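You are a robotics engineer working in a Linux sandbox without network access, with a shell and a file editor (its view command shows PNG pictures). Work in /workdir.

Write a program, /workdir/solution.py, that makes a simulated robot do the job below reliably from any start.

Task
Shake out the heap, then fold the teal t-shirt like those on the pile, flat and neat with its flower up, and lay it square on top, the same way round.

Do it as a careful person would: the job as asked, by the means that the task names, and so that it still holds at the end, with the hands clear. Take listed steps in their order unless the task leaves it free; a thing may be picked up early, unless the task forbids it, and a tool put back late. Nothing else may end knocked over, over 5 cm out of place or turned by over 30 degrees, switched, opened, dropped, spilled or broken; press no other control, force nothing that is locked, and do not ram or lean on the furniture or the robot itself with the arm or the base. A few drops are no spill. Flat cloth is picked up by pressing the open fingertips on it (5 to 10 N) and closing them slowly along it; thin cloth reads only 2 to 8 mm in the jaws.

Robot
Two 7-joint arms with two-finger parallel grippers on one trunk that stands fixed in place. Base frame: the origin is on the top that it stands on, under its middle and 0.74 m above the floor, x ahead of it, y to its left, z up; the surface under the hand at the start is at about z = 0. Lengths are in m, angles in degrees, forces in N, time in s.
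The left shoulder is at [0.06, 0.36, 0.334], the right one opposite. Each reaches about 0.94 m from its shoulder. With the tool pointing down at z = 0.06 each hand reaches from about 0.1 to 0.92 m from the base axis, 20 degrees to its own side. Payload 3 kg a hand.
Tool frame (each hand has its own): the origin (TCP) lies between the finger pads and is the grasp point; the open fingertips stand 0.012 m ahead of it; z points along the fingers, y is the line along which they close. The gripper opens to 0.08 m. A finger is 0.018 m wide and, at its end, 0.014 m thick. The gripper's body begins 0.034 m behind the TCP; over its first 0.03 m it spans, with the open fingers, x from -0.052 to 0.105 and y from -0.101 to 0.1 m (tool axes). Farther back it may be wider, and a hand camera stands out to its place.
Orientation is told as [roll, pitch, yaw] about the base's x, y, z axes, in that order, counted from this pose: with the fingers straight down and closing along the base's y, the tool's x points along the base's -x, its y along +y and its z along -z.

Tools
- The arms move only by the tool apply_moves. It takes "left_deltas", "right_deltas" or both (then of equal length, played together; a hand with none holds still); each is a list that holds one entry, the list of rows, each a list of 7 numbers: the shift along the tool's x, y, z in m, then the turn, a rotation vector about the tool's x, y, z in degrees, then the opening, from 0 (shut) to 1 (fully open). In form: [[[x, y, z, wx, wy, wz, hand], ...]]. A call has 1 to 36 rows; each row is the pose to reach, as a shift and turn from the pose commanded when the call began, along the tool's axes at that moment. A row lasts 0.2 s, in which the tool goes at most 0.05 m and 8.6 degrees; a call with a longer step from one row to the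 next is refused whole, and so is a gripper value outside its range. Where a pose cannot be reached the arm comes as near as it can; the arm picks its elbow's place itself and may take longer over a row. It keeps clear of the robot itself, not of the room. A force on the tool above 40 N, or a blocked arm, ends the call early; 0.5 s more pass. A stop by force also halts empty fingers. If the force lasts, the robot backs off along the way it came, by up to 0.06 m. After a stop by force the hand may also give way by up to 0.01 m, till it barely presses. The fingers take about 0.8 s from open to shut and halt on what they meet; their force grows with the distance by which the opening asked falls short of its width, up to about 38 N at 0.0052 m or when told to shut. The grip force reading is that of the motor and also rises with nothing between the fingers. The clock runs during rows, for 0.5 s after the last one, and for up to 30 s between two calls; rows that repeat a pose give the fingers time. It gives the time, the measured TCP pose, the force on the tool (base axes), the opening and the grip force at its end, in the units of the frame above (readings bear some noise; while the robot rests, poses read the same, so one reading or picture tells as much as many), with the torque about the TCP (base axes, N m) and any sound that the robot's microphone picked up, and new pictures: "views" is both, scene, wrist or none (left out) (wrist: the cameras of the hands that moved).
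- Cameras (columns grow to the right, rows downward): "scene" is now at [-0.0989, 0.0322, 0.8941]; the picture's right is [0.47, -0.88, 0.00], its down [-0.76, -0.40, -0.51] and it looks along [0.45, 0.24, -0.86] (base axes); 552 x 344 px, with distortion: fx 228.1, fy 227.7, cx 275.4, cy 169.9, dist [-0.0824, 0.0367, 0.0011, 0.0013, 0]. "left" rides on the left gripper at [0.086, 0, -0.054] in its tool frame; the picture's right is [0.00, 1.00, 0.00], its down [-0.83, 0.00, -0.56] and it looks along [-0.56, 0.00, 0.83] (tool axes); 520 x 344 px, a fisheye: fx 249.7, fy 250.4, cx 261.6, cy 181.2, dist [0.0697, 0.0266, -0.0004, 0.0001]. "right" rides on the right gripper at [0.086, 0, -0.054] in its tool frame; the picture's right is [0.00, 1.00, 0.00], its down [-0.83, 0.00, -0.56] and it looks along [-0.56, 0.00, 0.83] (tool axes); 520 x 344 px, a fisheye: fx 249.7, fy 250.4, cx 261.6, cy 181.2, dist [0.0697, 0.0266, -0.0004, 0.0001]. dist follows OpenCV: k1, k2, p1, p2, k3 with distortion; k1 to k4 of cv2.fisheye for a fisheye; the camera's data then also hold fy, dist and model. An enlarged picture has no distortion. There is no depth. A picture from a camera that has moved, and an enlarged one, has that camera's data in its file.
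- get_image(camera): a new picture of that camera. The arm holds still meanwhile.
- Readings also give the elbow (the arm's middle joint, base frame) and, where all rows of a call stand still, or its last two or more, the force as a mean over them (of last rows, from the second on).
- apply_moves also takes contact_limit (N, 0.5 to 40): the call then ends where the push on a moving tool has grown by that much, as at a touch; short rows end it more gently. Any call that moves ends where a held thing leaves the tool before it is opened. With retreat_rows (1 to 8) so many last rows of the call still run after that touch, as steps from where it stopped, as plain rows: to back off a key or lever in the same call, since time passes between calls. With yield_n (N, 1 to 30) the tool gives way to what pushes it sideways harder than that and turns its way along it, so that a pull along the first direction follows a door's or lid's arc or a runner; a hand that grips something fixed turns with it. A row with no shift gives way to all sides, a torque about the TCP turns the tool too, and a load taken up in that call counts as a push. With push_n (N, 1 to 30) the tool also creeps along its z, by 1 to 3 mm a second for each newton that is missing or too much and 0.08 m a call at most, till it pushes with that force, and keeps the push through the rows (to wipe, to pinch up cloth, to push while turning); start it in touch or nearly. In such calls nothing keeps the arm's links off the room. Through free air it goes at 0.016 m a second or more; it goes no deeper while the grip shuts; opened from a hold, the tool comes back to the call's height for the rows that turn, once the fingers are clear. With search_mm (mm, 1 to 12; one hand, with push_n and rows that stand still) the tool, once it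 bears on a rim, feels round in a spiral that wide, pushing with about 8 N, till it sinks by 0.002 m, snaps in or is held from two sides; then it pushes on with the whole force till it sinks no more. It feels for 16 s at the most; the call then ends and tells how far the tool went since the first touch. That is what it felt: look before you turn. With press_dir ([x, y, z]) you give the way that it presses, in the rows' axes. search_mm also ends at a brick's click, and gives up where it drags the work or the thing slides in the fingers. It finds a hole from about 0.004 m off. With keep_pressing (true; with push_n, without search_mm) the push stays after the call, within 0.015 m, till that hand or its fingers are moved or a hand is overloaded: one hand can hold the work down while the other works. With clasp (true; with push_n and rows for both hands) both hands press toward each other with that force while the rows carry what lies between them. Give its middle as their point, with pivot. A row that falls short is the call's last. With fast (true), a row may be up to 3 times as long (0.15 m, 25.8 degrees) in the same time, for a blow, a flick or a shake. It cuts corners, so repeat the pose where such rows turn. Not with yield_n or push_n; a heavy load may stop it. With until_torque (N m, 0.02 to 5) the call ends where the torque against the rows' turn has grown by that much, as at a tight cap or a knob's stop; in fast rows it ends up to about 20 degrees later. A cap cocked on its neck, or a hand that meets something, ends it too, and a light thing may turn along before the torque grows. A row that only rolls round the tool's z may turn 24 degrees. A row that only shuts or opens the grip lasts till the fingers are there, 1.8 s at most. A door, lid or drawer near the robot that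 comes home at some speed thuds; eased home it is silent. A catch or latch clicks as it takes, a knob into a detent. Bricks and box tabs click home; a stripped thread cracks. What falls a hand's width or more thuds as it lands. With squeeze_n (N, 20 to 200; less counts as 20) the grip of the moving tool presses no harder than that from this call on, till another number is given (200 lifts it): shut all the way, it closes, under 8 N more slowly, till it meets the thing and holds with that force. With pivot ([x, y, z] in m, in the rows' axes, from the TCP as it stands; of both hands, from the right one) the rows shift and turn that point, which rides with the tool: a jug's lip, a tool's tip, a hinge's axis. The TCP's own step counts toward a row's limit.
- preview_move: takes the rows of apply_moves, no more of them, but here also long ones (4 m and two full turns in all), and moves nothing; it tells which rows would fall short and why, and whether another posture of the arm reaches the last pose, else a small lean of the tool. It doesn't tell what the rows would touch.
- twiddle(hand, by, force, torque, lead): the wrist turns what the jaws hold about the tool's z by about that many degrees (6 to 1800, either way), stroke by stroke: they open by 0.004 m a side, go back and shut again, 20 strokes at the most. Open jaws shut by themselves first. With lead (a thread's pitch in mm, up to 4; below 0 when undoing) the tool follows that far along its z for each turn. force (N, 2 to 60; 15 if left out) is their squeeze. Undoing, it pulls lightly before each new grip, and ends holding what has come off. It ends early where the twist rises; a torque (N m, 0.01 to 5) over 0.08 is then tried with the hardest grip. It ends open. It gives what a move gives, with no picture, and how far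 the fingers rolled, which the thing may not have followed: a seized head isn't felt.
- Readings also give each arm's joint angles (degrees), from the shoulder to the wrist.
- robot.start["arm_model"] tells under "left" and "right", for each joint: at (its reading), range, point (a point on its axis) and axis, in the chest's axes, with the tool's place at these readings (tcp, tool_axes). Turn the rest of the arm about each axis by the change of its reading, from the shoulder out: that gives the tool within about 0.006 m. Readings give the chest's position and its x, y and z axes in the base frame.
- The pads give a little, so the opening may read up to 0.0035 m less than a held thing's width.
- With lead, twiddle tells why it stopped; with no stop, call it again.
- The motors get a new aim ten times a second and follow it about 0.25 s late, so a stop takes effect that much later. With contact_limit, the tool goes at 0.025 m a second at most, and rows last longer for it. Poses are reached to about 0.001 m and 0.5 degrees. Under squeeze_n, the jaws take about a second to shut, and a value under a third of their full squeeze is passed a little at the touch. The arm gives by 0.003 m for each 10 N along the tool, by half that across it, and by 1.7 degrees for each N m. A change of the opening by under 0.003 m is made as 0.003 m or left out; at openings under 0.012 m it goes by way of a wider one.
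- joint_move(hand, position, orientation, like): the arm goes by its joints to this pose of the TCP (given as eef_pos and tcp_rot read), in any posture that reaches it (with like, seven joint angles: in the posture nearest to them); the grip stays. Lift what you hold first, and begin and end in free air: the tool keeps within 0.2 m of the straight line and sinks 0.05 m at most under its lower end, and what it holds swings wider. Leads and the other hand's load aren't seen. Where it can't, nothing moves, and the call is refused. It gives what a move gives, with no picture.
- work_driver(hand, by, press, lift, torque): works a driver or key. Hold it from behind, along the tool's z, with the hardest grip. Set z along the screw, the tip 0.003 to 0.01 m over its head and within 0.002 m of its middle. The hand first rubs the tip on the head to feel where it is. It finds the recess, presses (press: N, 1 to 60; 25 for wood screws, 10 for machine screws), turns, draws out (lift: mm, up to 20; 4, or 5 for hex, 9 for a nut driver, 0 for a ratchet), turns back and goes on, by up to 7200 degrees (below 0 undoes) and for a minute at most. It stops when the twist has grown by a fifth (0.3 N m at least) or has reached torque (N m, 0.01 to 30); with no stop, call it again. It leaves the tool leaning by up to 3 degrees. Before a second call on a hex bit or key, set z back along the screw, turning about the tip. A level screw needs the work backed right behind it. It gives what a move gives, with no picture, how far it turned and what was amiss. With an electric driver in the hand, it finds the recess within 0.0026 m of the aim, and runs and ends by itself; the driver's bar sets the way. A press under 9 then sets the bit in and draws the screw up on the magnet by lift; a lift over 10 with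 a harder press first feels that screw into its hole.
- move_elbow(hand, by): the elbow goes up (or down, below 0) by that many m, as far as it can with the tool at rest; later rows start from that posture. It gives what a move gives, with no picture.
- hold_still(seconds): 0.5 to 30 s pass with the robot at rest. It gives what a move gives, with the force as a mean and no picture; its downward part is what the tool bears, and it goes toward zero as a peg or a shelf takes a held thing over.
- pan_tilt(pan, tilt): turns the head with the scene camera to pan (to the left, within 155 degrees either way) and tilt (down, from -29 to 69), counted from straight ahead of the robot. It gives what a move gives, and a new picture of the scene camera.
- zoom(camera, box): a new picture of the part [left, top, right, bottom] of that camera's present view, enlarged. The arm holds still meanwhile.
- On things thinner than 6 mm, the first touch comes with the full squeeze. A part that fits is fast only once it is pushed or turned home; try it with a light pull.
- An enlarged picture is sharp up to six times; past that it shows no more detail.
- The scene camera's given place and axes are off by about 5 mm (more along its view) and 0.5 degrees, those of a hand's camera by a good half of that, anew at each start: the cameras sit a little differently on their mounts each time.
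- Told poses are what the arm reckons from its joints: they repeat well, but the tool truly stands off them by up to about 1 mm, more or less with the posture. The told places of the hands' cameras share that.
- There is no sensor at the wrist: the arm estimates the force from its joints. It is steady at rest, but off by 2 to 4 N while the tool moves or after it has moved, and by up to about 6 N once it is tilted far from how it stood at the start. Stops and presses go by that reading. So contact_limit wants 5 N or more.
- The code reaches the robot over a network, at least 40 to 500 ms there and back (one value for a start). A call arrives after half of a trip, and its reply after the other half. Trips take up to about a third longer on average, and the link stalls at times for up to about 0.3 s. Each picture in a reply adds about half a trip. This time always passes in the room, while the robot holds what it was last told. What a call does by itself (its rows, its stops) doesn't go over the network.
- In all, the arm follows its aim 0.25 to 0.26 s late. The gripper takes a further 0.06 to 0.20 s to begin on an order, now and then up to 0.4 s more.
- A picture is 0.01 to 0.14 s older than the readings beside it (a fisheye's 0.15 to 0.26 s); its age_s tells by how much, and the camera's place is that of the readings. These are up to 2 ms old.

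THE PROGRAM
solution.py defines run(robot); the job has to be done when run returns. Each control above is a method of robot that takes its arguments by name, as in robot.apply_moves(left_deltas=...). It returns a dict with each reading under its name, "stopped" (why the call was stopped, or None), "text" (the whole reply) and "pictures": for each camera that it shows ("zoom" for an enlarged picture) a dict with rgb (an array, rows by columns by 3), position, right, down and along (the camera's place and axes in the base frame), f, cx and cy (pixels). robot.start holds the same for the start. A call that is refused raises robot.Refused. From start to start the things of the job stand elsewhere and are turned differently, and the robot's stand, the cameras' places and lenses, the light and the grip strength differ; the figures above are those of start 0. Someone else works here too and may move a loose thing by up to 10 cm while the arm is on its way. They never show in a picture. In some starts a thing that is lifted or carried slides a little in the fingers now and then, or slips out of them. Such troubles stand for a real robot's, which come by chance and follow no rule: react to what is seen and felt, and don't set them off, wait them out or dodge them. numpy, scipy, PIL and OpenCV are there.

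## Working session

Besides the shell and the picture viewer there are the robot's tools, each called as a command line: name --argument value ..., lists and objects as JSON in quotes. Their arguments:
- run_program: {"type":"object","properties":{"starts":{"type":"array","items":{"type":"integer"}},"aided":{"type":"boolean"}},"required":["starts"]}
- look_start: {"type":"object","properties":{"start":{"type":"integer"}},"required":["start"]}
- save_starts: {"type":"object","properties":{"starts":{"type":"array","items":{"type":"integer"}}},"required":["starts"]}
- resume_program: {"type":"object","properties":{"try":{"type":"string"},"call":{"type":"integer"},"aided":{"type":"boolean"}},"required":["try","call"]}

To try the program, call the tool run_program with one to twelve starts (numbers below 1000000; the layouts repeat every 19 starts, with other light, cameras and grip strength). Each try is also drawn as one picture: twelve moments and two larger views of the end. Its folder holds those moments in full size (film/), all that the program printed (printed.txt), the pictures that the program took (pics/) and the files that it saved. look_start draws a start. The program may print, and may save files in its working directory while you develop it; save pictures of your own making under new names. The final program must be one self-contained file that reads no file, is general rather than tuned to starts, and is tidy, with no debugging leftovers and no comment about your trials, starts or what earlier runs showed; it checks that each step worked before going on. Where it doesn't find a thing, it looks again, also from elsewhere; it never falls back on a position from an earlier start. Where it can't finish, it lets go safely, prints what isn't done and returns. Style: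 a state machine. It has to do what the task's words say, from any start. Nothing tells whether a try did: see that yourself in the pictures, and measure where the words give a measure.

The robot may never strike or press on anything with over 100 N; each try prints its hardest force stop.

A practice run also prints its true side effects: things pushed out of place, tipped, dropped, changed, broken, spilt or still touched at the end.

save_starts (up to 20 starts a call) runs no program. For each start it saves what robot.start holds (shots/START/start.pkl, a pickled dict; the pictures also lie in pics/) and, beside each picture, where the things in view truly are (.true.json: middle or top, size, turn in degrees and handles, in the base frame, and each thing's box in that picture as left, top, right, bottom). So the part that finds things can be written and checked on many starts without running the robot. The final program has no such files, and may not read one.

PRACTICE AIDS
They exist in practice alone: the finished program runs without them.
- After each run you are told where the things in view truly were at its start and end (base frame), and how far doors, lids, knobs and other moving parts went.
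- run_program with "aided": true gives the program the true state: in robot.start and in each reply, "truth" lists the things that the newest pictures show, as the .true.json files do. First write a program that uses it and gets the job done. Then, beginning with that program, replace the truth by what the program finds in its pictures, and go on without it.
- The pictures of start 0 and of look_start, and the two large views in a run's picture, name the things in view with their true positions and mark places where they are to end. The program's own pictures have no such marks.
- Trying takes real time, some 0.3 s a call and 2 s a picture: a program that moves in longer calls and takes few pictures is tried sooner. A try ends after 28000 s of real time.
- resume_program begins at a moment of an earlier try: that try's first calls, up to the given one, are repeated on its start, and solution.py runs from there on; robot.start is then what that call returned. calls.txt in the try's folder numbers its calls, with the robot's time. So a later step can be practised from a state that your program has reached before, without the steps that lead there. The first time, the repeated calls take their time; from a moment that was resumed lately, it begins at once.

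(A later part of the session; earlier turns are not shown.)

View /workdir/pics/m.png

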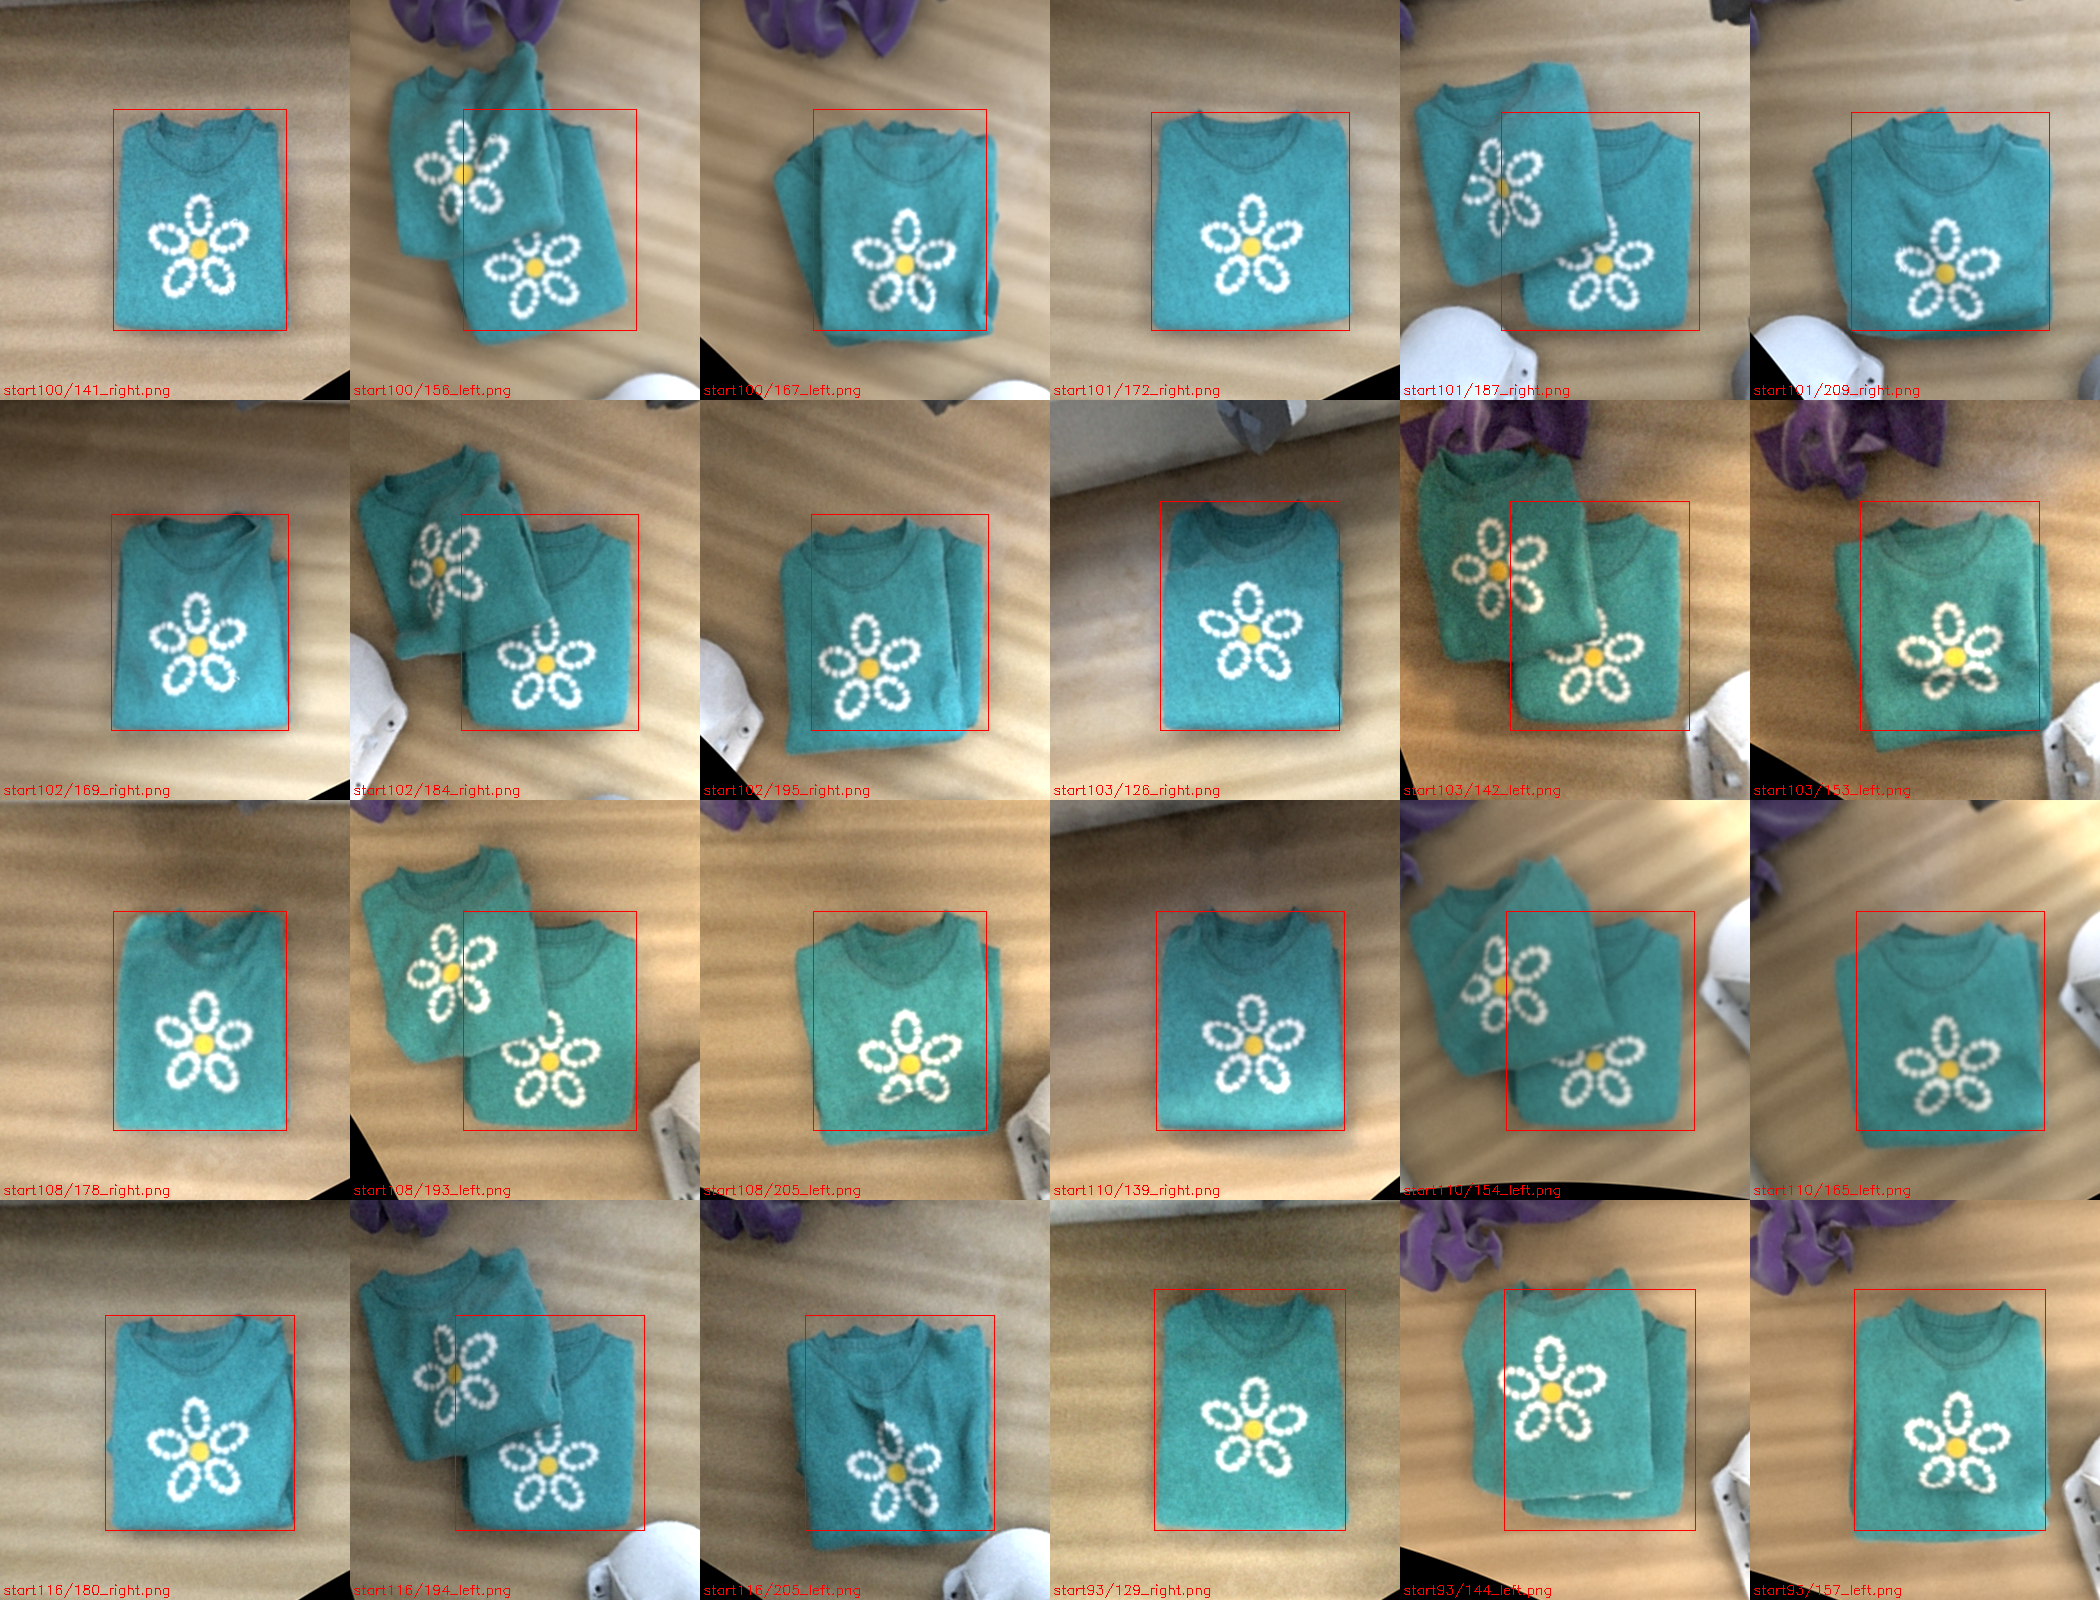

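```bash
cd /workdir && ls && ls src dev && wc -l src/*.py && cat src/p1.py
```

```text
dev
log.txt
pics
runs
shots
solution.py
src
src_v1
src_v10
src_v11
src_v2
src_v3
src_v4
src_v5
src_v6
src_v7
src_v8
src_v9
start0
tools_summ.py
dev:
all.sh
balls.py
base.py
build.py
cam.py
core.py
e1.py
e2.py
e3.py
e4.py
e5.py
e6.py
e7.py
e8.py
e9.py
ft.py
fz.py
fz2.py
fz3.py
fzt.py
h1.py
hook.py
hook2.py
hs.py
hull.py
k1.py
k2.py
k3.py
k4.py
k5.py
k6.py
k7.py
k8.py
k9.py
kb.py
kin.py
kp.py
last.sh
lg.sh
mock.py
model.py
mont.py
pf.py
pk.py
r1.py
r2.py
r3.py
r4.py
r5.py
rb.py
rp.py
rs.py
rs.sh
s8.py
s8p.py
sd.py
sf.py
show.sh
sk.py
sp.py
split.py
st.py
st2.py
stop.py
stop2.py
stop3.py
sv.py
t_arm.py
t_hem.py
t_mask.py
t_table.py
tc.py
td.py
tops.py
trace.py
tv.py
tw.py
tw2.py
w1.py
wm.py
x.py
x1.py
x2.py

src:
p1.py
p2.py
p3.py
  447 src/p1.py
  334 src/p2.py
  882 src/p3.py
 1663 total
"""Shakes out a heaped t-shirt, folds it like those on the pile and lays it on top of them.

The heap is lifted and passed from hand to hand by its lowest tip until it hangs by two corners.
It is then spread by those, by its sleeves and by its hem, so that it lies flat and face down with
its collar toward the robot. Both sides are folded in, the collar end is folded over the hem, and
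the packet is drawn onto the pile by a corner. Lengths are in m, angles in degrees.
"""

import itertools
import math
from dataclasses import dataclass

import cv2
import numpy as np
from scipy.spatial.distance import cdist
from scipy.spatial.transform import Rotation

HANDS = ("left", "right")
SIDE = {"left": 1.0, "right": -1.0}
OTHER = {"left": "right", "right": "left"}
AHEAD, ACROSS, UP = np.eye(3)
TOOL_DOWN = np.diag([-1.0, 1.0, -1.0])
JAW = 0.08
FINGERTIP = 0.012
HAND_CAMERA = np.array([0.086, 0.0, -0.054])


class Trouble(Exception):
    """A step did not work out."""


# ---------------------------------------------------------------- geometry

def unit(v):
    v = np.asarray(v, float)
    return v / (np.linalg.norm(v) + 1e-12)


def heading(deg):
    return np.array([math.cos(math.radians(deg)), math.sin(math.radians(deg))])


def angle_of(v):
    return math.degrees(math.atan2(v[1], v[0]))


def wrap(deg):
    return (deg + 180.0) % 360.0 - 180.0


def left_of(v):
    return np.array([-v[1], v[0]])


def at(xy, z):
    return np.array([xy[0], xy[1], z], float)


def turn(axis, deg):
    return Rotation.from_rotvec(unit(axis) * math.radians(deg)).as_matrix()


def turned(v, deg):
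    return v * math.cos(math.radians(deg)) + left_of(v) * math.sin(math.radians(deg))


def blend(a, b, share):
    return a @ Rotation.from_rotvec(share * Rotation.from_matrix(a.T @ b).as_rotvec()).as_matrix()


def down(yaw=0.0, tilt=0.0):
    """Fingers down, closing across the heading yaw; a tilt points them toward the camera's side."""
    return turn(UP, yaw) @ TOOL_DOWN @ turn(ACROSS, tilt)


def leaning(yaw, lean):
    """Fingers down, the wrist leaning over by the level vector lean."""
    return turn(at(left_of(lean), 0.0), np.linalg.norm(lean)) @ down(yaw)


def level(azimuth, rise):
    """Fingers about level and side by side, the camera on top."""
    z = at(heading(azimuth) * math.cos(math.radians(rise)), math.sin(math.radians(rise)))
    y = unit(np.cross(z, UP))
    return np.column_stack([np.cross(y, z), y, z])


def yaw_of(axes):
    return wrap(angle_of(axes[:, 1]) - 90.0)


def tip_height(axes, opening=0.0):
    """How high the grasp point stands when the fingertips touch."""
    return -FINGERTIP * axes[2, 2] + 0.009 * abs(axes[2, 0]) + (0.01 + opening / 2) * abs(axes[2, 1])


@dataclass
class Frame:
    """A place and a direction on the table, with a length along it and a width across."""

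    origin: np.ndarray
    along: np.ndarray
    length: float = 0.0
    width: float = 0.0

    def point(self, u, v=0.0):
        return self.origin + u * self.along + v * left_of(self.along)

    def middle(self):
        return self.point(self.length / 2)

    def moved(self, pivot, to, spin):
        """The rectangle once its point pivot has gone to a place and it has turned about that."""
        return Frame(to + turned(self.origin - pivot, spin), turned(self.along, spin), self.length, self.width)

    def local(self, points):
        d = np.asarray(points)[..., :2] - self.origin
        return d @ self.along, d @ left_of(self.along)

    def corners(self, margin=0.0):
        half = self.width / 2 + margin
        ends = -margin, self.length + margin
        return np.array([self.point(ends[i], s * half) for i, s in ((0, 1), (0, -1), (1, -1), (1, 1))])

    def outside(self, points):
        """How far the points lie outside the rectangle."""
        u, v = self.local(points)
        return np.hypot(np.maximum(np.abs(u - self.length / 2) - self.length / 2, 0),
                        np.maximum(np.abs(v) - self.width / 2, 0))


# ---------------------------------------------------------------- cameras

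def project(pic, points):
    d = np.asarray(points, float) - pic["position"]
    x, y, z = d @ pic["right"], d @ pic["down"], d @ pic["along"]
    k = pic.get("dist")
    if pic.get("model") == "fisheye":
        r = np.hypot(x, y) + 1e-12
        a = np.arctan2(r, z)
        a2 = np.minimum(a * a, 3.0)
        s = a * (1 + a2 * (k[0] + a2 * (k[1] + a2 * (k[2] + a2 * k[3])))) / r
        u, v = x * s, y * s
    else:
        z = np.maximum(z, 1e-3)
        u, v = x / z, y / z
        if k is not None:
            r2 = np.minimum(u * u + v * v, 2.5)
            s = 1 + r2 * (k[0] + r2 * (k[1] + r2 * k[4]))
            u, v = (u * s + 2 * k[2] * u * v + k[3] * (r2 + 2 * u * u),
                    v * s + k[2] * (r2 + 2 * v * v) + 2 * k[3] * u * v)
    return np.stack([pic["f"] * u + pic["cx"], pic.get("fy", pic["f"]) * v + pic["cy"]], -1)


def rays(pic, pixels):
    pixels = np.asarray(pixels, float).reshape(-1, 1, 2)
    lens = np.array([[pic["f"], 0, pic["cx"]], [0, pic.get("fy", pic["f"]), pic["cy"]], [0, 0, 1.0]])
    k = None if pic.get("dist") is None else np.asarray(pic["dist"], float)
    undo = cv2.fisheye.undistortPoints if pic.get("model") == "fisheye" else cv2.undistortPoints
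    n = undo(pixels, lens, k).reshape(-1, 2)
    d = n[:, :1] * pic["right"] + n[:, 1:] * pic["down"] + pic["along"]
    return d / np.linalg.norm(d, axis=1, keepdims=True)


def on_plane(pic, pixels, point, normal=UP):
    d = rays(pic, pixels)
    return pic["position"] + d * (((point - pic["position"]) @ normal) / (d @ normal))[:, None]


def crossing(origins, directions):
    """The point nearest to some rays, and by how much the worst of them misses it."""
    across = [np.eye(3) - np.outer(d, d) for d in directions]
    p = np.linalg.solve(sum(across) + 1e-9 * np.eye(3), sum(a @ o for a, o in zip(across, origins)))
    return p, max(np.linalg.norm(a @ (p - o)) for a, o in zip(across, origins))


def sample(image, pixels):
    u, v = np.rint(pixels[..., 0]).astype(int), np.rint(pixels[..., 1]).astype(int)
    inside = (u >= 0) & (v >= 0) & (u < image.shape[1]) & (v < image.shape[0])
    return np.where(inside, image[v.clip(0, image.shape[0] - 1), u.clip(0, image.shape[1] - 1)], 0)


def disc(radius):
    return cv2.getStructuringElement(cv2.MORPH_ELLIPSE, (2 * radius + 1,) * 2)


def teal(rgb):
    r, g, b = cv2.split(cv2.GaussianBlur(rgb.astype(np.float32), (0, 0), 0.8))
    cyan = np.minimum(g, b)
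    mask = (r < 0.72 * g - 2) & (r < 0.78 * b - 2) & (b < 1.5 * g) & (g < 1.5 * b)
    mask |= (cyan > 240) & (r < cyan - 30)
    return cv2.morphologyEx(mask.astype(np.uint8), cv2.MORPH_OPEN, np.ones((2, 2), np.uint8))


def outlines(mask):
    mask = cv2.morphologyEx(mask, cv2.MORPH_CLOSE, disc(2))
    found, _ = cv2.findContours(mask, cv2.RETR_EXTERNAL, cv2.CHAIN_APPROX_NONE)
    return sorted((c[:, 0] for c in found), key=lambda c: -cv2.contourArea(c))


def filled(outline, shape):
    return cv2.fillPoly(np.zeros(shape[:2], np.uint8), [outline], 1)


def printed(pic, outline):
    """The pixels inside an outline that are much redder than the cloth: the flower."""
    inside = cv2.erode(filled(outline, pic["rgb"].shape), disc(3)) > 0
    red, green = (pic["rgb"][..., i].astype(np.float32) for i in (0, 1))
    if not inside.any():
        return np.zeros((0, 2))
    bright = red > max(1.7 * np.median(red[inside]), 0.6 * np.median(green[inside]))
    return np.argwhere(inside & bright & (red > 0.75 * green))[:, ::-1].astype(float)


# ---------------------------------------------------------------- the table and what lies on it

def table_edges(views):
    """The far and the left edge of the top, each None if unseen: the lines where its warm colour ends."""
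    xs, ys = np.arange(0.2, 1.2, 0.005), np.arange(-0.35, 1.2, 0.005)
    grid = np.stack(np.meshgrid(xs, ys, [0.0], indexing="ij"), -1)[:, :, 0]
    middle = np.ix_(xs < 0.55, ys < 0.3)
    drops = np.zeros((2, len(xs), len(ys)))
    for pic in views:
        colour = np.log(cv2.GaussianBlur(pic["rgb"].astype(np.float32), (0, 0), 0.8) + 4)
        pixels = project(pic, grid)
        seen = sample(np.ones(colour.shape[:2]), pixels) > 0
        warmth = sample(colour[..., 0] + colour[..., 1] - 2 * colour[..., 2], pixels)
        if seen[middle].mean() < 0.3:
            continue
        wood = np.median(warmth[middle][seen[middle]])
        for axis in (0, 1):
            before, after = (np.mean([np.roll(warmth, s * k, axis) for k in (1, 2, 3, 4)], 0) for s in (1, -1))
            valid = np.roll(seen, 4, axis) & np.roll(seen, -4, axis) & (before > wood - 0.25)
            drops[axis] = np.maximum(drops[axis], np.clip(before - after - 0.1, 0, 0.2) * valid)

    def strongest(drop, places):
        score = np.convolve(drop, [1, 2, 3, 2, 1], "same") * (places > 0.45) * (places < 1.15)
        return float(places[np.argmax(score)]) if score.max() > 0.18 else None

    far = strongest(drops[0][:, ys < 0.35].mean(1), xs)
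    return far, far and strongest(drops[1][xs < far].mean(0), ys)


class Patch:
    """A piece of teal cloth that lies at about the height z, as one picture shows it."""

    def __init__(self, pic, outline, z):
        self.pic, self.outline, self.z = pic, outline, z
        self.edge = on_plane(pic, outline, z * UP)[:, :2]
        moments = cv2.moments(self.edge.astype(np.float32))
        self.area = moments["m00"]
        self.centre = np.array([moments["m10"], moments["m01"]]) / max(self.area, 1e-9)
        self.mask = filled(outline, pic["rgb"].shape)
        self.whole = bool((outline > 1).all() and (outline < np.array(self.mask.shape[::-1]) - 2).all())
        self.flower_pixels = printed(pic, outline)
        self.flower_area = self.area * len(self.flower_pixels) / self.mask.sum()

    def flower(self):
        """The middle of the flower, if all of it shows."""
        if self.flower_area < 0.0008:
            return None
        return on_plane(self.pic, self.flower_pixels, self.z * UP)[:, :2].mean(0)

    def flowers(self):
        """For each flower that shows whole: its middle, the heading of one of its five petals, and how round it is."""
        points = on_plane(self.pic, self.flower_pixels, self.z * UP)[:, :2] if len(self.flower_pixels) else []
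        found, share = [], self.flower_area / max(len(points), 1)
        while len(points) * share > 0.0006:
            middle = points[np.argmax((cdist(points[::5], points) < 0.045).sum(1)) * 5]
            for _ in range(4):
                near = np.linalg.norm(points - middle, axis=1) < 0.055
                middle = points[near].mean(0)
            offsets = (points[near] - middle) @ [1, 1j]
            petals = np.sum(np.abs(offsets) ** 3 * np.exp(5j * np.angle(offsets))) / np.sum(np.abs(offsets) ** 3)
            spin = np.angle(petals, deg=True) / 5
            sizes = np.bincount(np.rint((np.angle(offsets, deg=True) - spin) / 72).astype(int) % 5, minlength=5)
            if near.sum() * share > 0.0006 and abs(petals) > 0.15 and sizes.min() > 0.55 * sizes.max():
                found.append((middle, spin, math.sqrt(np.divide(*np.linalg.eigvalsh(np.cov(points[near].T))))))
            points = points[~near]
        return found

    def covers(self, points):
        points = np.asarray(points)
        return sample(self.mask, project(self.pic, np.insert(points, 2, self.z, axis=-1))) > 0

    def inward(self, point, reach=0.05):
        """The direction from a point of the edge into the cloth."""
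        grid = np.mgrid[-1:1.01:0.1, -1:1.01:0.1].reshape(2, -1).T * reach
        grid = grid[np.hypot(*grid.T) <= reach]
        inside = grid[self.covers(point + grid)]
        return unit(inside.mean(0) if len(inside) else self.centre - point)

    def thickest(self):
        """The point that lies farthest from the edge."""
        depth = cv2.distanceTransform(self.mask, cv2.DIST_L2, 3)
        return on_plane(self.pic, np.unravel_index(np.argmax(depth), depth.shape)[::-1], self.z * UP)[0, :2]

    def box(self, toward):
        """The smallest rectangle round the cloth, along the side nearest to the direction toward."""
        angle = cv2.minAreaRect(self.edge.astype(np.float32))[2]
        return self.box_along(max((heading(angle + k) for k in (0, 90, 180, 270)), key=lambda d: d @ toward))

    def box_along(self, along):
        u, v = self.edge @ along, self.edge @ left_of(along)
        return Frame(u.min() * along + (v.min() + v.max()) / 2 * left_of(along), along, np.ptp(u), np.ptp(v))

    def sides(self, frame, u):
        """Where the cloth ends on the right and on the left at u along the frame."""
        us, vs = frame.local(self.edge)
        near = vs[np.abs(us - u) < 0.005]
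        return (near.min(), near.max()) if len(near) else (0.0, 0.0)

    def end(self, frame, v):
        """Where the cloth begins along the frame at v across it."""
        us, vs = frame.local(self.edge)
        near = us[np.abs(vs - v) < 0.005]
        return near.min() if len(near) else np.nan

    def seam(self, frame):
        """How plainly a dark seam runs along the edge where the frame begins."""
        vs, us = np.arange(-0.1, 0.101, 0.02), np.arange(0.002, 0.027, 0.002)
        ends = np.polyfit(vs, [self.end(frame, v) for v in vs], 4)
        vs = np.arange(-0.1, 0.1, 0.004)
        points = frame.point((np.polyval(ends, vs)[:, None] + us)[..., None], vs[:, None, None])
        pixels = project(self.pic, np.insert(points, 2, self.z, axis=-1)).astype(np.float32)
        green = cv2.remap(self.pic["rgb"][..., 1].astype(np.float32), pixels[..., 0], pixels[..., 1], cv2.INTER_LINEAR)
        cuts = np.log(green + 4).reshape(5, -1, len(us)).mean(1)
        return np.median((np.minimum(cuts[:, :-4], cuts[:, 4:]) - cuts[:, 2:-2]).max(1))


def patches(pic, z, bounds, skip=None):
    """The pieces of teal cloth within the bounds, the largest first; skip is a rectangle to leave out."""
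    mask = teal(pic["rgb"])
    where = np.argwhere(mask)
    if len(where):
        place = on_plane(pic, where[:, ::-1], z * UP)
        wrong = (bounds.outside(place) > 0) | ((place - pic["position"]) @ pic["along"] < 0)
        if skip is not None:
            wrong |= skip.outside(place) < 0.02
        mask[tuple(where[wrong].T)] = 0
    found = [Patch(pic, c, z) for c in outlines(mask)[:5] if cv2.contourArea(c) > 20]
    return sorted((p for p in found if p.area > 0.001), key=lambda p: -p.area)


def flower_height(patch, pic, bounds):
    """How high a patch's flower lies, by a second picture from one side; 0 if that does not show it."""
    for other in patches(pic, patch.z, bounds):
        if other.flowers() and np.linalg.norm(other.flower() - patch.flower()) < 0.05:
            origins = [p.pic["position"] for p in (patch, other)]
            point, miss = crossing(origins, [unit(at(p.flower(), p.z) - o) for p, o in zip((patch, other), origins)])
            if miss < 0.004:
                return point[2]
    return 0.0


def as_folded(patch):
    """The frame of a folded shirt from its fold to its collar, if the patch is one with its flower up."""
    flower = patch.flower()
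    if flower is None or not patch.whole:
        return None
    box = patch.box(AHEAD[:2])
    box = patch.box(box.middle() - flower)
    square = patch.area > 0.84 * box.length * box.width
    sized = 0.17 < box.length < 0.28 and 0.13 < box.width < 0.24
    if not (square and sized and abs(box.local(flower)[1]) < 0.025):
        return None
    us, vs = np.linspace(0.02, box.length - 0.04, 12), np.linspace(-0.05, 0.05, 6)
    sides = np.polyfit(us, [np.mean(patch.sides(box, u)) for u in us], 1)[0]
    fold = np.polyfit(vs, [patch.end(box, v) for v in vs], 1)[0]
    return patch.box_along(unit(box.along + (0.7 * sides - 0.3 * fold) * left_of(box.along)))


def as_body(patch, toward, reach):
    """The frame of a shirt from the middle of its hem, if it lies open for so far that way from the hem."""
    frame = Frame(patch.centre, unit(toward))
    steps = np.arange(0.05, reach, 0.01)
    slope = offset = 0.0
    for _ in range(4):
        frame = Frame(frame.point(0, offset), unit(frame.along + np.clip(slope, -0.3, 0.3) * left_of(frame.along)))
        hem = np.array([patch.end(frame, v) for v in np.arange(-0.1, 0.101, 0.02)])
        if np.isnan(hem).any():
            return None
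        frame.origin = frame.point(np.median(hem))
        sides = np.array([patch.sides(frame, u) for u in steps])
        slope, offset = np.polyfit(steps, sides.mean(1), 1)
    widths = sides[:, 1] - sides[:, 0]
    frame.width, frame.length = np.median(widths), frame.local(patch.edge)[0].max()
    straight = np.abs(hem - np.polyval(np.polyfit(range(len(hem)), hem, 1), range(len(hem)))).max() < 0.015
    even = 0.25 < widths.min() and widths.max() < 0.36 and np.ptp(widths) < 0.06
    return frame if straight and even and np.ptp(hem) < 0.06 else None


def open_hem(patch):
    """The frame of a shirt from its hem, whichever way that lies, if it lies open."""
    frames = [frame for way in range(0, 360, 30) if (frame := as_body(patch, heading(way), 0.16))]
    frame = max(frames, key=patch.seam, default=None)
    return frame if frame and patch.seam(frame) > 0.028 else None


# ---------------------------------------------------------------- hanging cloth

def hanging_outline(pic, grip):
    """The outline of the teal patch that lies most along the plumb line under the grip."""
    plumb = project(pic, grip - np.linspace(0.03, 0.4, 38)[:, None] * UP)
    best, most = None, 0
    for c in outlines(teal(pic["rgb"]))[:4]:
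        if cv2.contourArea(c) > 400:
            score = sample(cv2.dilate(filled(c, pic["rgb"].shape), disc(12)), plumb).sum()
            if score > most:
                best, most = c, score
    return best


def low_tips(pic, outline, grip):
    """Rays to the downward tips of a hanging outline, the lowest first."""
    z = on_plane(pic, outline, grip, unit((grip - pic["position"]) * [1, 1, 0]))[:, 2]
    around = np.min([np.roll(z, k) for k in range(-18, 19)], axis=0)
    tips = [i for i in np.argsort(z) if z[i] <= around[i] and z[i] < z.min() + 0.06]
    return [rays(pic, outline[(np.abs(outline - outline[i]).max(1) < 12) & (z < z[i] + 0.002)].mean(0))[0]
            for i in tips[:4]]


def lowest_tip(scene, a, b, grip):
    """The middle of the cloth just over the lowest tip that hangs from the grip, from two hand views."""
    edges = [hanging_outline(p, grip) for p in (scene, a, b)]
    if any(e is None for e in edges):
        return None
    masks = [filled(e, p["rgb"].shape) for e, p in zip(edges, (scene, a, b))]
    loose = cv2.dilate(masks[0], disc(10))
    found = []
    for i, ray_a in enumerate(low_tips(a, edges[1], grip)):
        for j, ray_b in enumerate(low_tips(b, edges[2], grip)):
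            p, gap = crossing([a["position"], b["position"]], [ray_a, ray_b])
            off = np.linalg.norm((p - grip)[:2])
            unseen = 1 - sample(loose, project(scene, p))
            if gap < 0.012 and off < 0.16:
                found.append((p[2] + 4 * gap + 0.004 * (i + j) + max(0, off - 0.1) + 0.03 * unseen, p))
    if not found:
        return None
    tip = middle = min(found, key=lambda f: f[0])[1]
    grid = np.mgrid[-0.03:0.0301:0.002, -0.03:0.0301:0.002].reshape(2, -1).T
    grid = grid[np.hypot(*grid.T) < 0.03]
    for rise in (0.008, 0.015, 0.022):
        cut = np.column_stack([middle[:2] + grid * (0.4 + 25 * rise), np.full(len(grid), tip[2] + rise)])
        inside = (sample(masks[1], project(a, cut)) > 0) & (sample(masks[2], project(b, cut)) > 0)
        middle = cut[inside].mean(0) if inside.any() else at(middle, tip[2] + rise)
    return middle
```

```bash
cd /workdir && cat src/p2.py
```

```text
# ---------------------------------------------------------------- the arms and the room

# Balls round an upright arm: link, then ahead of its base, toward the other arm, up, and radius.
HULL = np.array([
    (0, 0, 0, 0.05, 0.09), (0, 0, 0, 0.15, 0.07), (1, 0, 0, 0.24, 0.06), (1, 0, -0.07, 0.334, 0.062),
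    (2, 0, 0.07, 0.334, 0.062), (2, 0, 0, 0.45, 0.06), (2, 0, 0, 0.52, 0.06), (3, 0, 0, 0.58, 0.058),
    (3, 0.082, 0.055, 0.65, 0.058), (4, 0.082, -0.055, 0.65, 0.058), (4, 0, 0, 0.73, 0.06),
    (5, 0, 0, 0.81, 0.058), (5, 0, 0.045, 0.86, 0.05), (5, 0, 0.08, 0.91, 0.035), (5, 0, 0.09, 0.97, 0.035),
    (5, 0, 0.075, 1.034, 0.052), (6, 0, 0, 1.034, 0.05), (6, -0.088, 0, 0.995, 0.05),
    (6, -0.088, 0, 1.05, 0.05), (7, -0.088, 0, 1.11, 0.047), (7, -0.088, 0.075, 1.175, 0.031),
    (7, -0.088, -0.075, 1.175, 0.031), (7, -0.088, 0.028, 1.173, 0.033), (7, -0.088, -0.028, 1.173, 0.033),
    (7, -0.002, 0, 1.18, 0.025), (7, 0.008, 0, 1.191, 0.009)]
    + [(7, -0.088 + x, y, 1.191, 0.009) for x in (-0.017, 0.017) for y in (-0.092, 0.092)]
    + [(7, -0.12, y, 1.178, 0.02) for y in (-0.02, 0.02)])
LINK, RADIUS = HULL[:, 0].astype(int), HULL[:, 4]
TRUNK, WRIST = LINK <= 2, HULL[:, 3] > 0.95
FOOT = 0.075
MAST = np.array([(0.04, 0, 0.0, 0.045)] + [(-0.02 - 0.1 * z, 0, z, 0.035) for z in np.arange(0.05, 0.9, 0.08)])


def gap(a, radii_a, b, radii_b):
    """The least room between two sets of balls."""
    distance = np.linalg.norm(a[..., :, None, :] - b[..., None, :, :], axis=-1)
    return (distance - radii_a[:, None] - radii_b).min((-2, -1))


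def crowding(room, plenty):
    """The cost of having less room than plenty; having none is out of the question."""
    return np.where(room < 0, math.inf, 600 * np.maximum(plenty - room, 0))


class Arm:
    """A kinematic model of one arm that works on many postures at once."""

    def __init__(self, start, hand):
        model = start["arm_model"][hand]
        chest, axes = np.array(start["chest position"]), np.array(start["chest axes"])
        self.zero = np.array(model["at"], float)
        self.low, self.high = np.array(model["range"], float).T
        self.points = chest + np.array(model["point"]) @ axes
        self.spins = np.array([unit(a) for a in np.array(model["axis"]) @ axes])
        self.cross = [np.cross(np.eye(3), a) for a in self.spins]
        self.tcp, self.tool = chest + np.array(model["tcp"]) @ axes, (np.array(model["tool_axes"]) @ axes).T
        self.shoulder, self.side = self.points[0, :2], SIDE[hand]
        turns, shifts = self.links(np.zeros((1, 7)))
        upright = HULL[:, 1:4] * [1, -self.side, 1] + at(self.shoulder, 0.0)
        self.hull = np.einsum("bji,bj->bi", turns[0, LINK], upright - shifts[0, LINK])

    def links(self, q):
        angles = np.radians(q - self.zero)[..., None, None]
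        turns, shifts = [np.tile(np.eye(3), (len(q), 1, 1))], [np.zeros((len(q), 3))]
        for i, k in enumerate(self.cross):
            pivot = turns[-1] @ self.points[i] + shifts[-1]
            turns.append(turns[-1] @ (np.eye(3) + np.sin(angles[:, i]) * k + (1 - np.cos(angles[:, i])) * (k @ k)))
            shifts.append(pivot - turns[-1] @ self.points[i])
        return np.stack(turns, 1), np.stack(shifts, 1)

    def tool_at(self, q):
        turns, shifts = self.links(q)
        return list(zip(turns[:, 7] @ self.tcp + shifts[:, 7], turns[:, 7] @ self.tool))

    def upright(self, place, axes):
        """The posture with the elbow on top that reaches a pose."""
        azimuth = -self.side * angle_of(place[:2] - self.shoulder)
        return self.solve(np.array([[azimuth, -25.0, 0.0, 140.0, 0.0, 65.0, azimuth]]), place[None], axes[None], 20)[0][0]

    def balls(self, q):
        turns, shifts = self.links(q)
        return np.einsum("nbij,bj->nbi", turns[:, LINK], self.hull) + shifts[:, LINK]

    def solve(self, q, places, axes, rounds=5):
        """The postures nearest to q that reach the poses, and by how much they fall short."""
        for left in range(rounds, -1, -1):
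            turns, shifts = self.links(q)
            tcp = turns[:, 7] @ self.tcp + shifts[:, 7]
            twist = Rotation.from_matrix(axes @ (turns[:, 7] @ self.tool).transpose(0, 2, 1)).as_rotvec()
            error = np.hstack([places - tcp, 0.3 * twist])
            if left == 0 or np.abs(error).max() < 0.001:
                return q, np.linalg.norm(error, axis=1)
            spins = np.einsum("nkij,kj->nki", turns[:, :7], self.spins)
            pivots = np.einsum("nkij,kj->nki", turns[:, :7], self.points) + shifts[:, :7]
            jacobian = np.concatenate([np.cross(spins, tcp[:, None] - pivots), 0.3 * spins], -1)
            for _ in range(2):
                square = jacobian.transpose(0, 2, 1) @ jacobian + 1e-4 * np.eye(6)
                step = np.degrees(jacobian @ np.linalg.solve(square, error[..., None]))[..., 0]
                jacobian[((q <= self.low + 1) & (step < 0)) | ((q >= self.high - 1) & (step > 0))] = 0
            step *= np.minimum(1, 20 / (np.abs(step).max(1, keepdims=True) + 1e-9))
            q = np.clip(q + step, self.low + 1, self.high - 1)


@dataclass
class Room:
    """What the arms have to keep off: walls at the far and the left edge, a sill, the top, the pile.

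    Until they are measured, the walls are taken to stand as near as the home poses allow.
    """

    far: float = 0.6
    left: float = 0.54
    pile: Frame = None
    pile_top: float = 0.0

    def bounds(self):
        return Frame(np.array([-0.12, self.left - 0.8]), AHEAD[:2], self.far + 0.12, 1.6)

    def to_far_wall(self, balls):
        x, z = balls[..., 0], balls[..., 2]
        sill = np.hypot(np.maximum(self.far - 0.055 - x, 0), np.maximum(np.abs(z - 0.171) - 0.016, 0))
        return (np.minimum(self.far - x, sill) - RADIUS).min(-1)

    def to_left_wall(self, balls):
        return (self.left - balls[..., 1] - RADIUS).min(-1)

    def to_ground(self, balls):
        room = balls[..., 2]
        if self.pile:
            room = np.minimum(room, np.hypot(self.pile.outside(balls), np.maximum(room - self.pile_top, 0)))
        return (room - RADIUS)[..., ~TRUNK].min(-1)


class Rig:
    """The two arms: tracks their poses, vets ways for them and turns those into rows.

    A way is a list of (place, axes, opening) in the base frame, where None or a missing entry
    keeps the value before; the hands pass the points of their ways in step.
    """

    def __init__(self, robot):
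        self.robot = robot
        self.now = robot.start
        self.room = Room()
        self.arms = {h: Arm(robot.start, h) for h in HANDS}
        self.pose = {h: self.measured(h) for h in HANDS}
        self.grip = {h: 1.0 if self.width(h) > 0.015 else 0.0 for h in HANDS}

    def measured(self, hand):
        rotation = Rotation.from_euler("xyz", self.now[hand + "_tcp_rot"], degrees=True).as_matrix()
        return np.array(self.now[hand + "_eef_pos"], float), rotation @ TOOL_DOWN

    def place(self, hand):
        return self.pose[hand][0].copy()

    def axes(self, hand):
        return self.pose[hand][1]

    def joints(self, hand):
        return np.array(self.now[hand + "_joint angles"], float)

    def width(self, hand):
        return self.now[hand + "_gripper_width"]

    def holds(self, hand):
        return self.grip[hand] == 0.0 and self.width(hand) > 0.0005

    def call(self, tool, **options):
        try:
            reply = getattr(self.robot, tool)(**options)
        except self.robot.Refused as refusal:
            raise Trouble(f"{tool} was refused ({refusal})") from refusal
        if "left_eef_pos" in reply:
            self.now = reply
        return reply

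    def picture(self, camera):
        return self.call("get_image", camera=camera)["pictures"][camera]

    def head_view(self, pan, tilt):
        return self.call("pan_tilt", pan=float(pan), tilt=float(tilt))["pictures"]["scene"]

    def close_view(self):
        return self.call("zoom", camera="scene", box=[76, 0, 476, 280])["pictures"]["zoom"]

    def knots(self, hand, way, count):
        knots = [(*self.pose[hand], self.grip[hand])]
        for point in list(way) + [()] * (count - len(way)):
            knots.append(tuple(o if n is None else n for o, n in zip(knots[-1], (*point, None, None, None))))
        return knots

    def rehearse(self, offers):
        """For each hand and each of its ways: the hull along it, the room that it has, and its strain."""
        count = max(len(way) for ways in offers.values() for way in ways)
        tracks, steps = {}, np.ones(count)
        for hand in HANDS:
            knots = [self.knots(hand, way, count) for way in offers.get(hand, [[]])]
            places, axes = (np.array([[k[i] for k in way] for way in knots], float) for i in (0, 1))
            spins = Rotation.from_matrix((axes[:, :-1].swapaxes(2, 3) @ axes[:, 1:]).reshape(-1, 3, 3))
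            spins = spins.as_rotvec().reshape(len(knots), count, 3)
            tracks[hand] = places, axes, spins
            steps = np.max([steps, np.linalg.norm(np.diff(places, axis=1), axis=2).max(0) / 0.06,
                            np.linalg.norm(spins, axis=2).max(0) / 0.35], 0)
        results = {}
        for hand, (places, axes, spins) in tracks.items():
            arm, q = self.arms[hand], np.tile(self.joints(hand), (len(places), 1))
            postures, misses = [q], []
            for i, n in enumerate(np.ceil(steps).astype(int)):
                for s in np.arange(1, n + 1) / n:
                    q, miss = arm.solve(q, (1 - s) * places[:, i] + s * places[:, i + 1],
                                        axes[:, i] @ Rotation.from_rotvec(s * spins[:, i]).as_matrix())
                    postures.append(q)
                    misses.append(miss)
            q = np.stack(postures, 1)
            balls = arm.balls(q.reshape(-1, 7)).reshape(len(q), -1, len(HULL), 3)
            rooms = np.array([self.room.to_far_wall(balls) - 0.015, self.room.to_left_wall(balls) - 0.025,
                              gap(balls[:, :, WRIST], RADIUS[WRIST], balls[:, :, TRUNK], RADIUS[TRUNK]) - 0.02,
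                              gap(balls[:, :, ~TRUNK], RADIUS[~TRUNK], MAST[:, :3], MAST[:, 3]) - 0.005,
                              3 * self.room.to_ground(balls) - 0.015])
            lacking = np.minimum(rooms[..., :1] - 0.002, 0)
            travel = np.minimum(q - arm.low, arm.high - q)[:, 1:].min((1, 2))
            whirl, wrist = np.abs(np.diff(q, axis=1)).max((1, 2)), q[:, 1:, 5].min(1)
            strain = (2 * np.maximum(12 - travel, 0) + 60 * (travel < 2) + np.maximum(whirl - 30, 0)
                      + 0.25 * np.maximum(15 - wrist, 0) ** 2 + crowding(0.05 - 15 * np.max(misses, 0), 0.02))
            results[hand] = balls, (rooms - lacking)[..., 1:].min((0, 2)), strain
        return results

    def choose(self, offers, most_strain=math.inf):
        """Of the (cost, way) offered for each hand, the cheapest ways that leave room; None if there are none."""
        results = self.rehearse({h: [way for _, way in o] for h, o in offers.items()})
        picks, costs, hulls = [], [], []
        for hand, (balls, room, strain) in results.items():
            cost = np.zeros(1)
            if hand in offers:
                cost = np.array([c for c, _ in offers[hand]]) + strain + crowding(room, 0.02)
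                cost[strain > most_strain] = math.inf
            picks.append([i for i in np.argsort(cost)[:120] if cost[i] < math.inf])
            costs.append(cost[picks[-1]])
            hulls.append(balls[picks[-1]])
        if not all(picks):
            return None
        left, right = hulls
        wanted = min(0.018, gap(left[0, 0], RADIUS, right[0, 0], RADIUS) - 0.004)
        costs, extra, seen = costs[0][:, None] + costs[1], 0.0, set()
        while (costs + extra).min() < math.inf:
            i, j = np.unravel_index(np.argmin(costs + extra), costs.shape)
            moment = 1 + np.argmin(gap(left[i, 1:], RADIUS, right[j, 1:], RADIUS))
            if moment in seen:
                return {h: offers[h][pick[k]][1] for h, pick, k in zip(HANDS, picks, (i, j)) if h in offers}
            seen.add(moment)
            rooms = np.array([gap(hull, RADIUS, right[:, moment], RADIUS) for hull in left[:, moment]])
            extra = np.maximum(extra, crowding(rooms - wanted, 0.037))
        return None

    def safe(self, ways):
        results = self.rehearse({h: [way] for h, way in ways.items()})
        between = gap(results["left"][0][0], RADIUS, results["right"][0][0], RADIUS)
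        return between.min() > min(0.01, between[0] - 0.006) and all(results[h][1][0] > -0.015 for h in ways)

    def rows(self, ways, speed, ease):
        """The poses along the ways, one for each row, with gentler ends for a greater ease."""
        count = max(len(way) for way in ways.values())
        knots = {h: self.knots(h, way, count) for h, way in ways.items()}
        spins = {h: [Rotation.from_matrix(a[1].T @ b[1]).as_rotvec() for a, b in zip(k, k[1:])] for h, k in knots.items()}
        times = np.cumsum([0.0] + [
            max(max(0.2, np.linalg.norm(np.subtract(k[i + 1][0], k[i][0])) / (0.2 * speed),
                    np.linalg.norm(spins[h][i]) / (0.2 * max(0.72, 2.9 * speed))) for h, k in knots.items())
            for i in range(count)])
        steps = math.ceil(times[-1])
        paths = {h: [] for h in ways}
        for t in np.cumsum(np.convolve(np.full(steps, times[-1] / steps), np.full(ease, 1 / ease))):
            i = min(int(np.searchsorted(times, t, "right")) - 1, count - 1)
            s = min(1.0, (t - times[i]) / (times[i + 1] - times[i]))
            for h, k in knots.items():
                paths[h].append((np.add(k[i][0], s * np.subtract(k[i + 1][0], k[i][0])),
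                                 k[i][1] @ Rotation.from_rotvec(s * spins[h][i]).as_matrix(), k[i + 1][2]))
        return paths

    def play(self, paths, **options):
        """Runs equally long lists of poses, one a row, and checks that the hands arrive with their loads."""
        loaded = [h for h, path in paths.items() if self.holds(h) and path[-1][2] == 0.0]
        pressed = "push_n" in options
        while all(paths.values()):
            rows = {}
            for hand, path in paths.items():
                p0, r0 = self.pose[hand]
                rows[hand + "_deltas"] = [[
                    [*map(float, r0.T @ (p - p0)), *map(float, Rotation.from_matrix(r0.T @ r).as_rotvec(degrees=True)),
                     float(opening)] for p, r, opening in path[:36]]]
            stopped = self.call("apply_moves", **rows, **options)["stopped"]
            off = np.array([[np.linalg.norm(self.measured(h)[0] - p) for p, _, _ in path[:36]] for h, path in paths.items()])
            last = off.shape[1] - 1 if pressed or off[:, -1].max() < 0.015 else int(np.argmin(off.sum(0)))
            for (hand, path), miss in zip(paths.items(), off[:, last]):
                p, r, self.grip[hand] = path[last]
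                self.pose[hand] = self.measured(hand) if stopped or pressed or miss > 0.008 else (p, r)
            if stopped:
                raise Trouble(f"a move was stopped ({stopped})")
            if off[:, last].max() > 0.03 and not pressed:
                raise Trouble("a hand did not get to its place")
            if not all(self.holds(h) for h in loaded):
                raise Trouble("the shirt slipped out of the fingers")
            paths = {h: path[last + 1:] for h, path in paths.items()}

    def move(self, ways, speed=0.245, ease=2, rest=0, **options):
        if not self.safe(ways):
            raise Trouble("there is no room for a move")
        if speed > 0.245:
            options["fast"] = True
        self.play({h: p + p[-1:] * rest for h, p in self.rows(ways, speed, ease).items()}, **options)

    def set_jaws(self, hands, opening):
        self.play({h: [(*self.pose[h], opening / JAW)] for h in hands})

    def clear_swing(self, hand, goal):
        """Whether an arm has room to go by its joints to a posture."""
        postures = np.linspace(self.joints(hand), goal, 16)
        balls, other = self.arms[hand].balls(postures), self.arms[OTHER[hand]].balls(self.joints(OTHER[hand])[None])
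        rooms = np.array([self.room.to_far_wall(balls) - 0.03, self.room.to_left_wall(balls) - 0.03,
                          self.room.to_ground(balls) - 0.01, gap(balls, RADIUS, other, RADIUS) - 0.025,
                          [p[2] - 0.12 for p, _ in self.arms[hand].tool_at(postures)]])
        return bool((rooms > np.minimum(rooms[:, :1] - 0.002, 0)).all())

    def swing(self, hand, place, axes):
        """Brings an arm by its joints to the upright posture for a pose, if there is room; tells whether it is there."""
        goal = self.arms[hand].upright(place, axes)
        if np.abs(goal - self.joints(hand)).max() < 15 and np.linalg.norm(place - self.place(hand)) < 0.01:
            return True
        if not self.clear_swing(hand, goal):
            return False
        angles = Rotation.from_matrix(axes @ TOOL_DOWN).as_euler("xyz", degrees=True)
        reply = self.call("joint_move", hand=hand, position=place.tolist(), orientation=angles.tolist(), like=goal.tolist())
        self.pose[hand] = self.measured(hand)
        if reply["stopped"]:
            raise Trouble(f"a swing was stopped ({reply['stopped']})")
        return True

    def raise_elbows(self, hands, beyond=12):
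        """Brings wandered elbows back to the top with the tools at rest; tells whether any was moved."""
        raised = False
        for hand in hands:
            goal = self.arms[hand].upright(*self.pose[hand])
            if np.abs(goal - self.joints(hand)).max() > beyond and self.clear_swing(hand, goal):
                self.call("move_elbow", hand=hand, by=0.3)
                raised = True
        return raised
```

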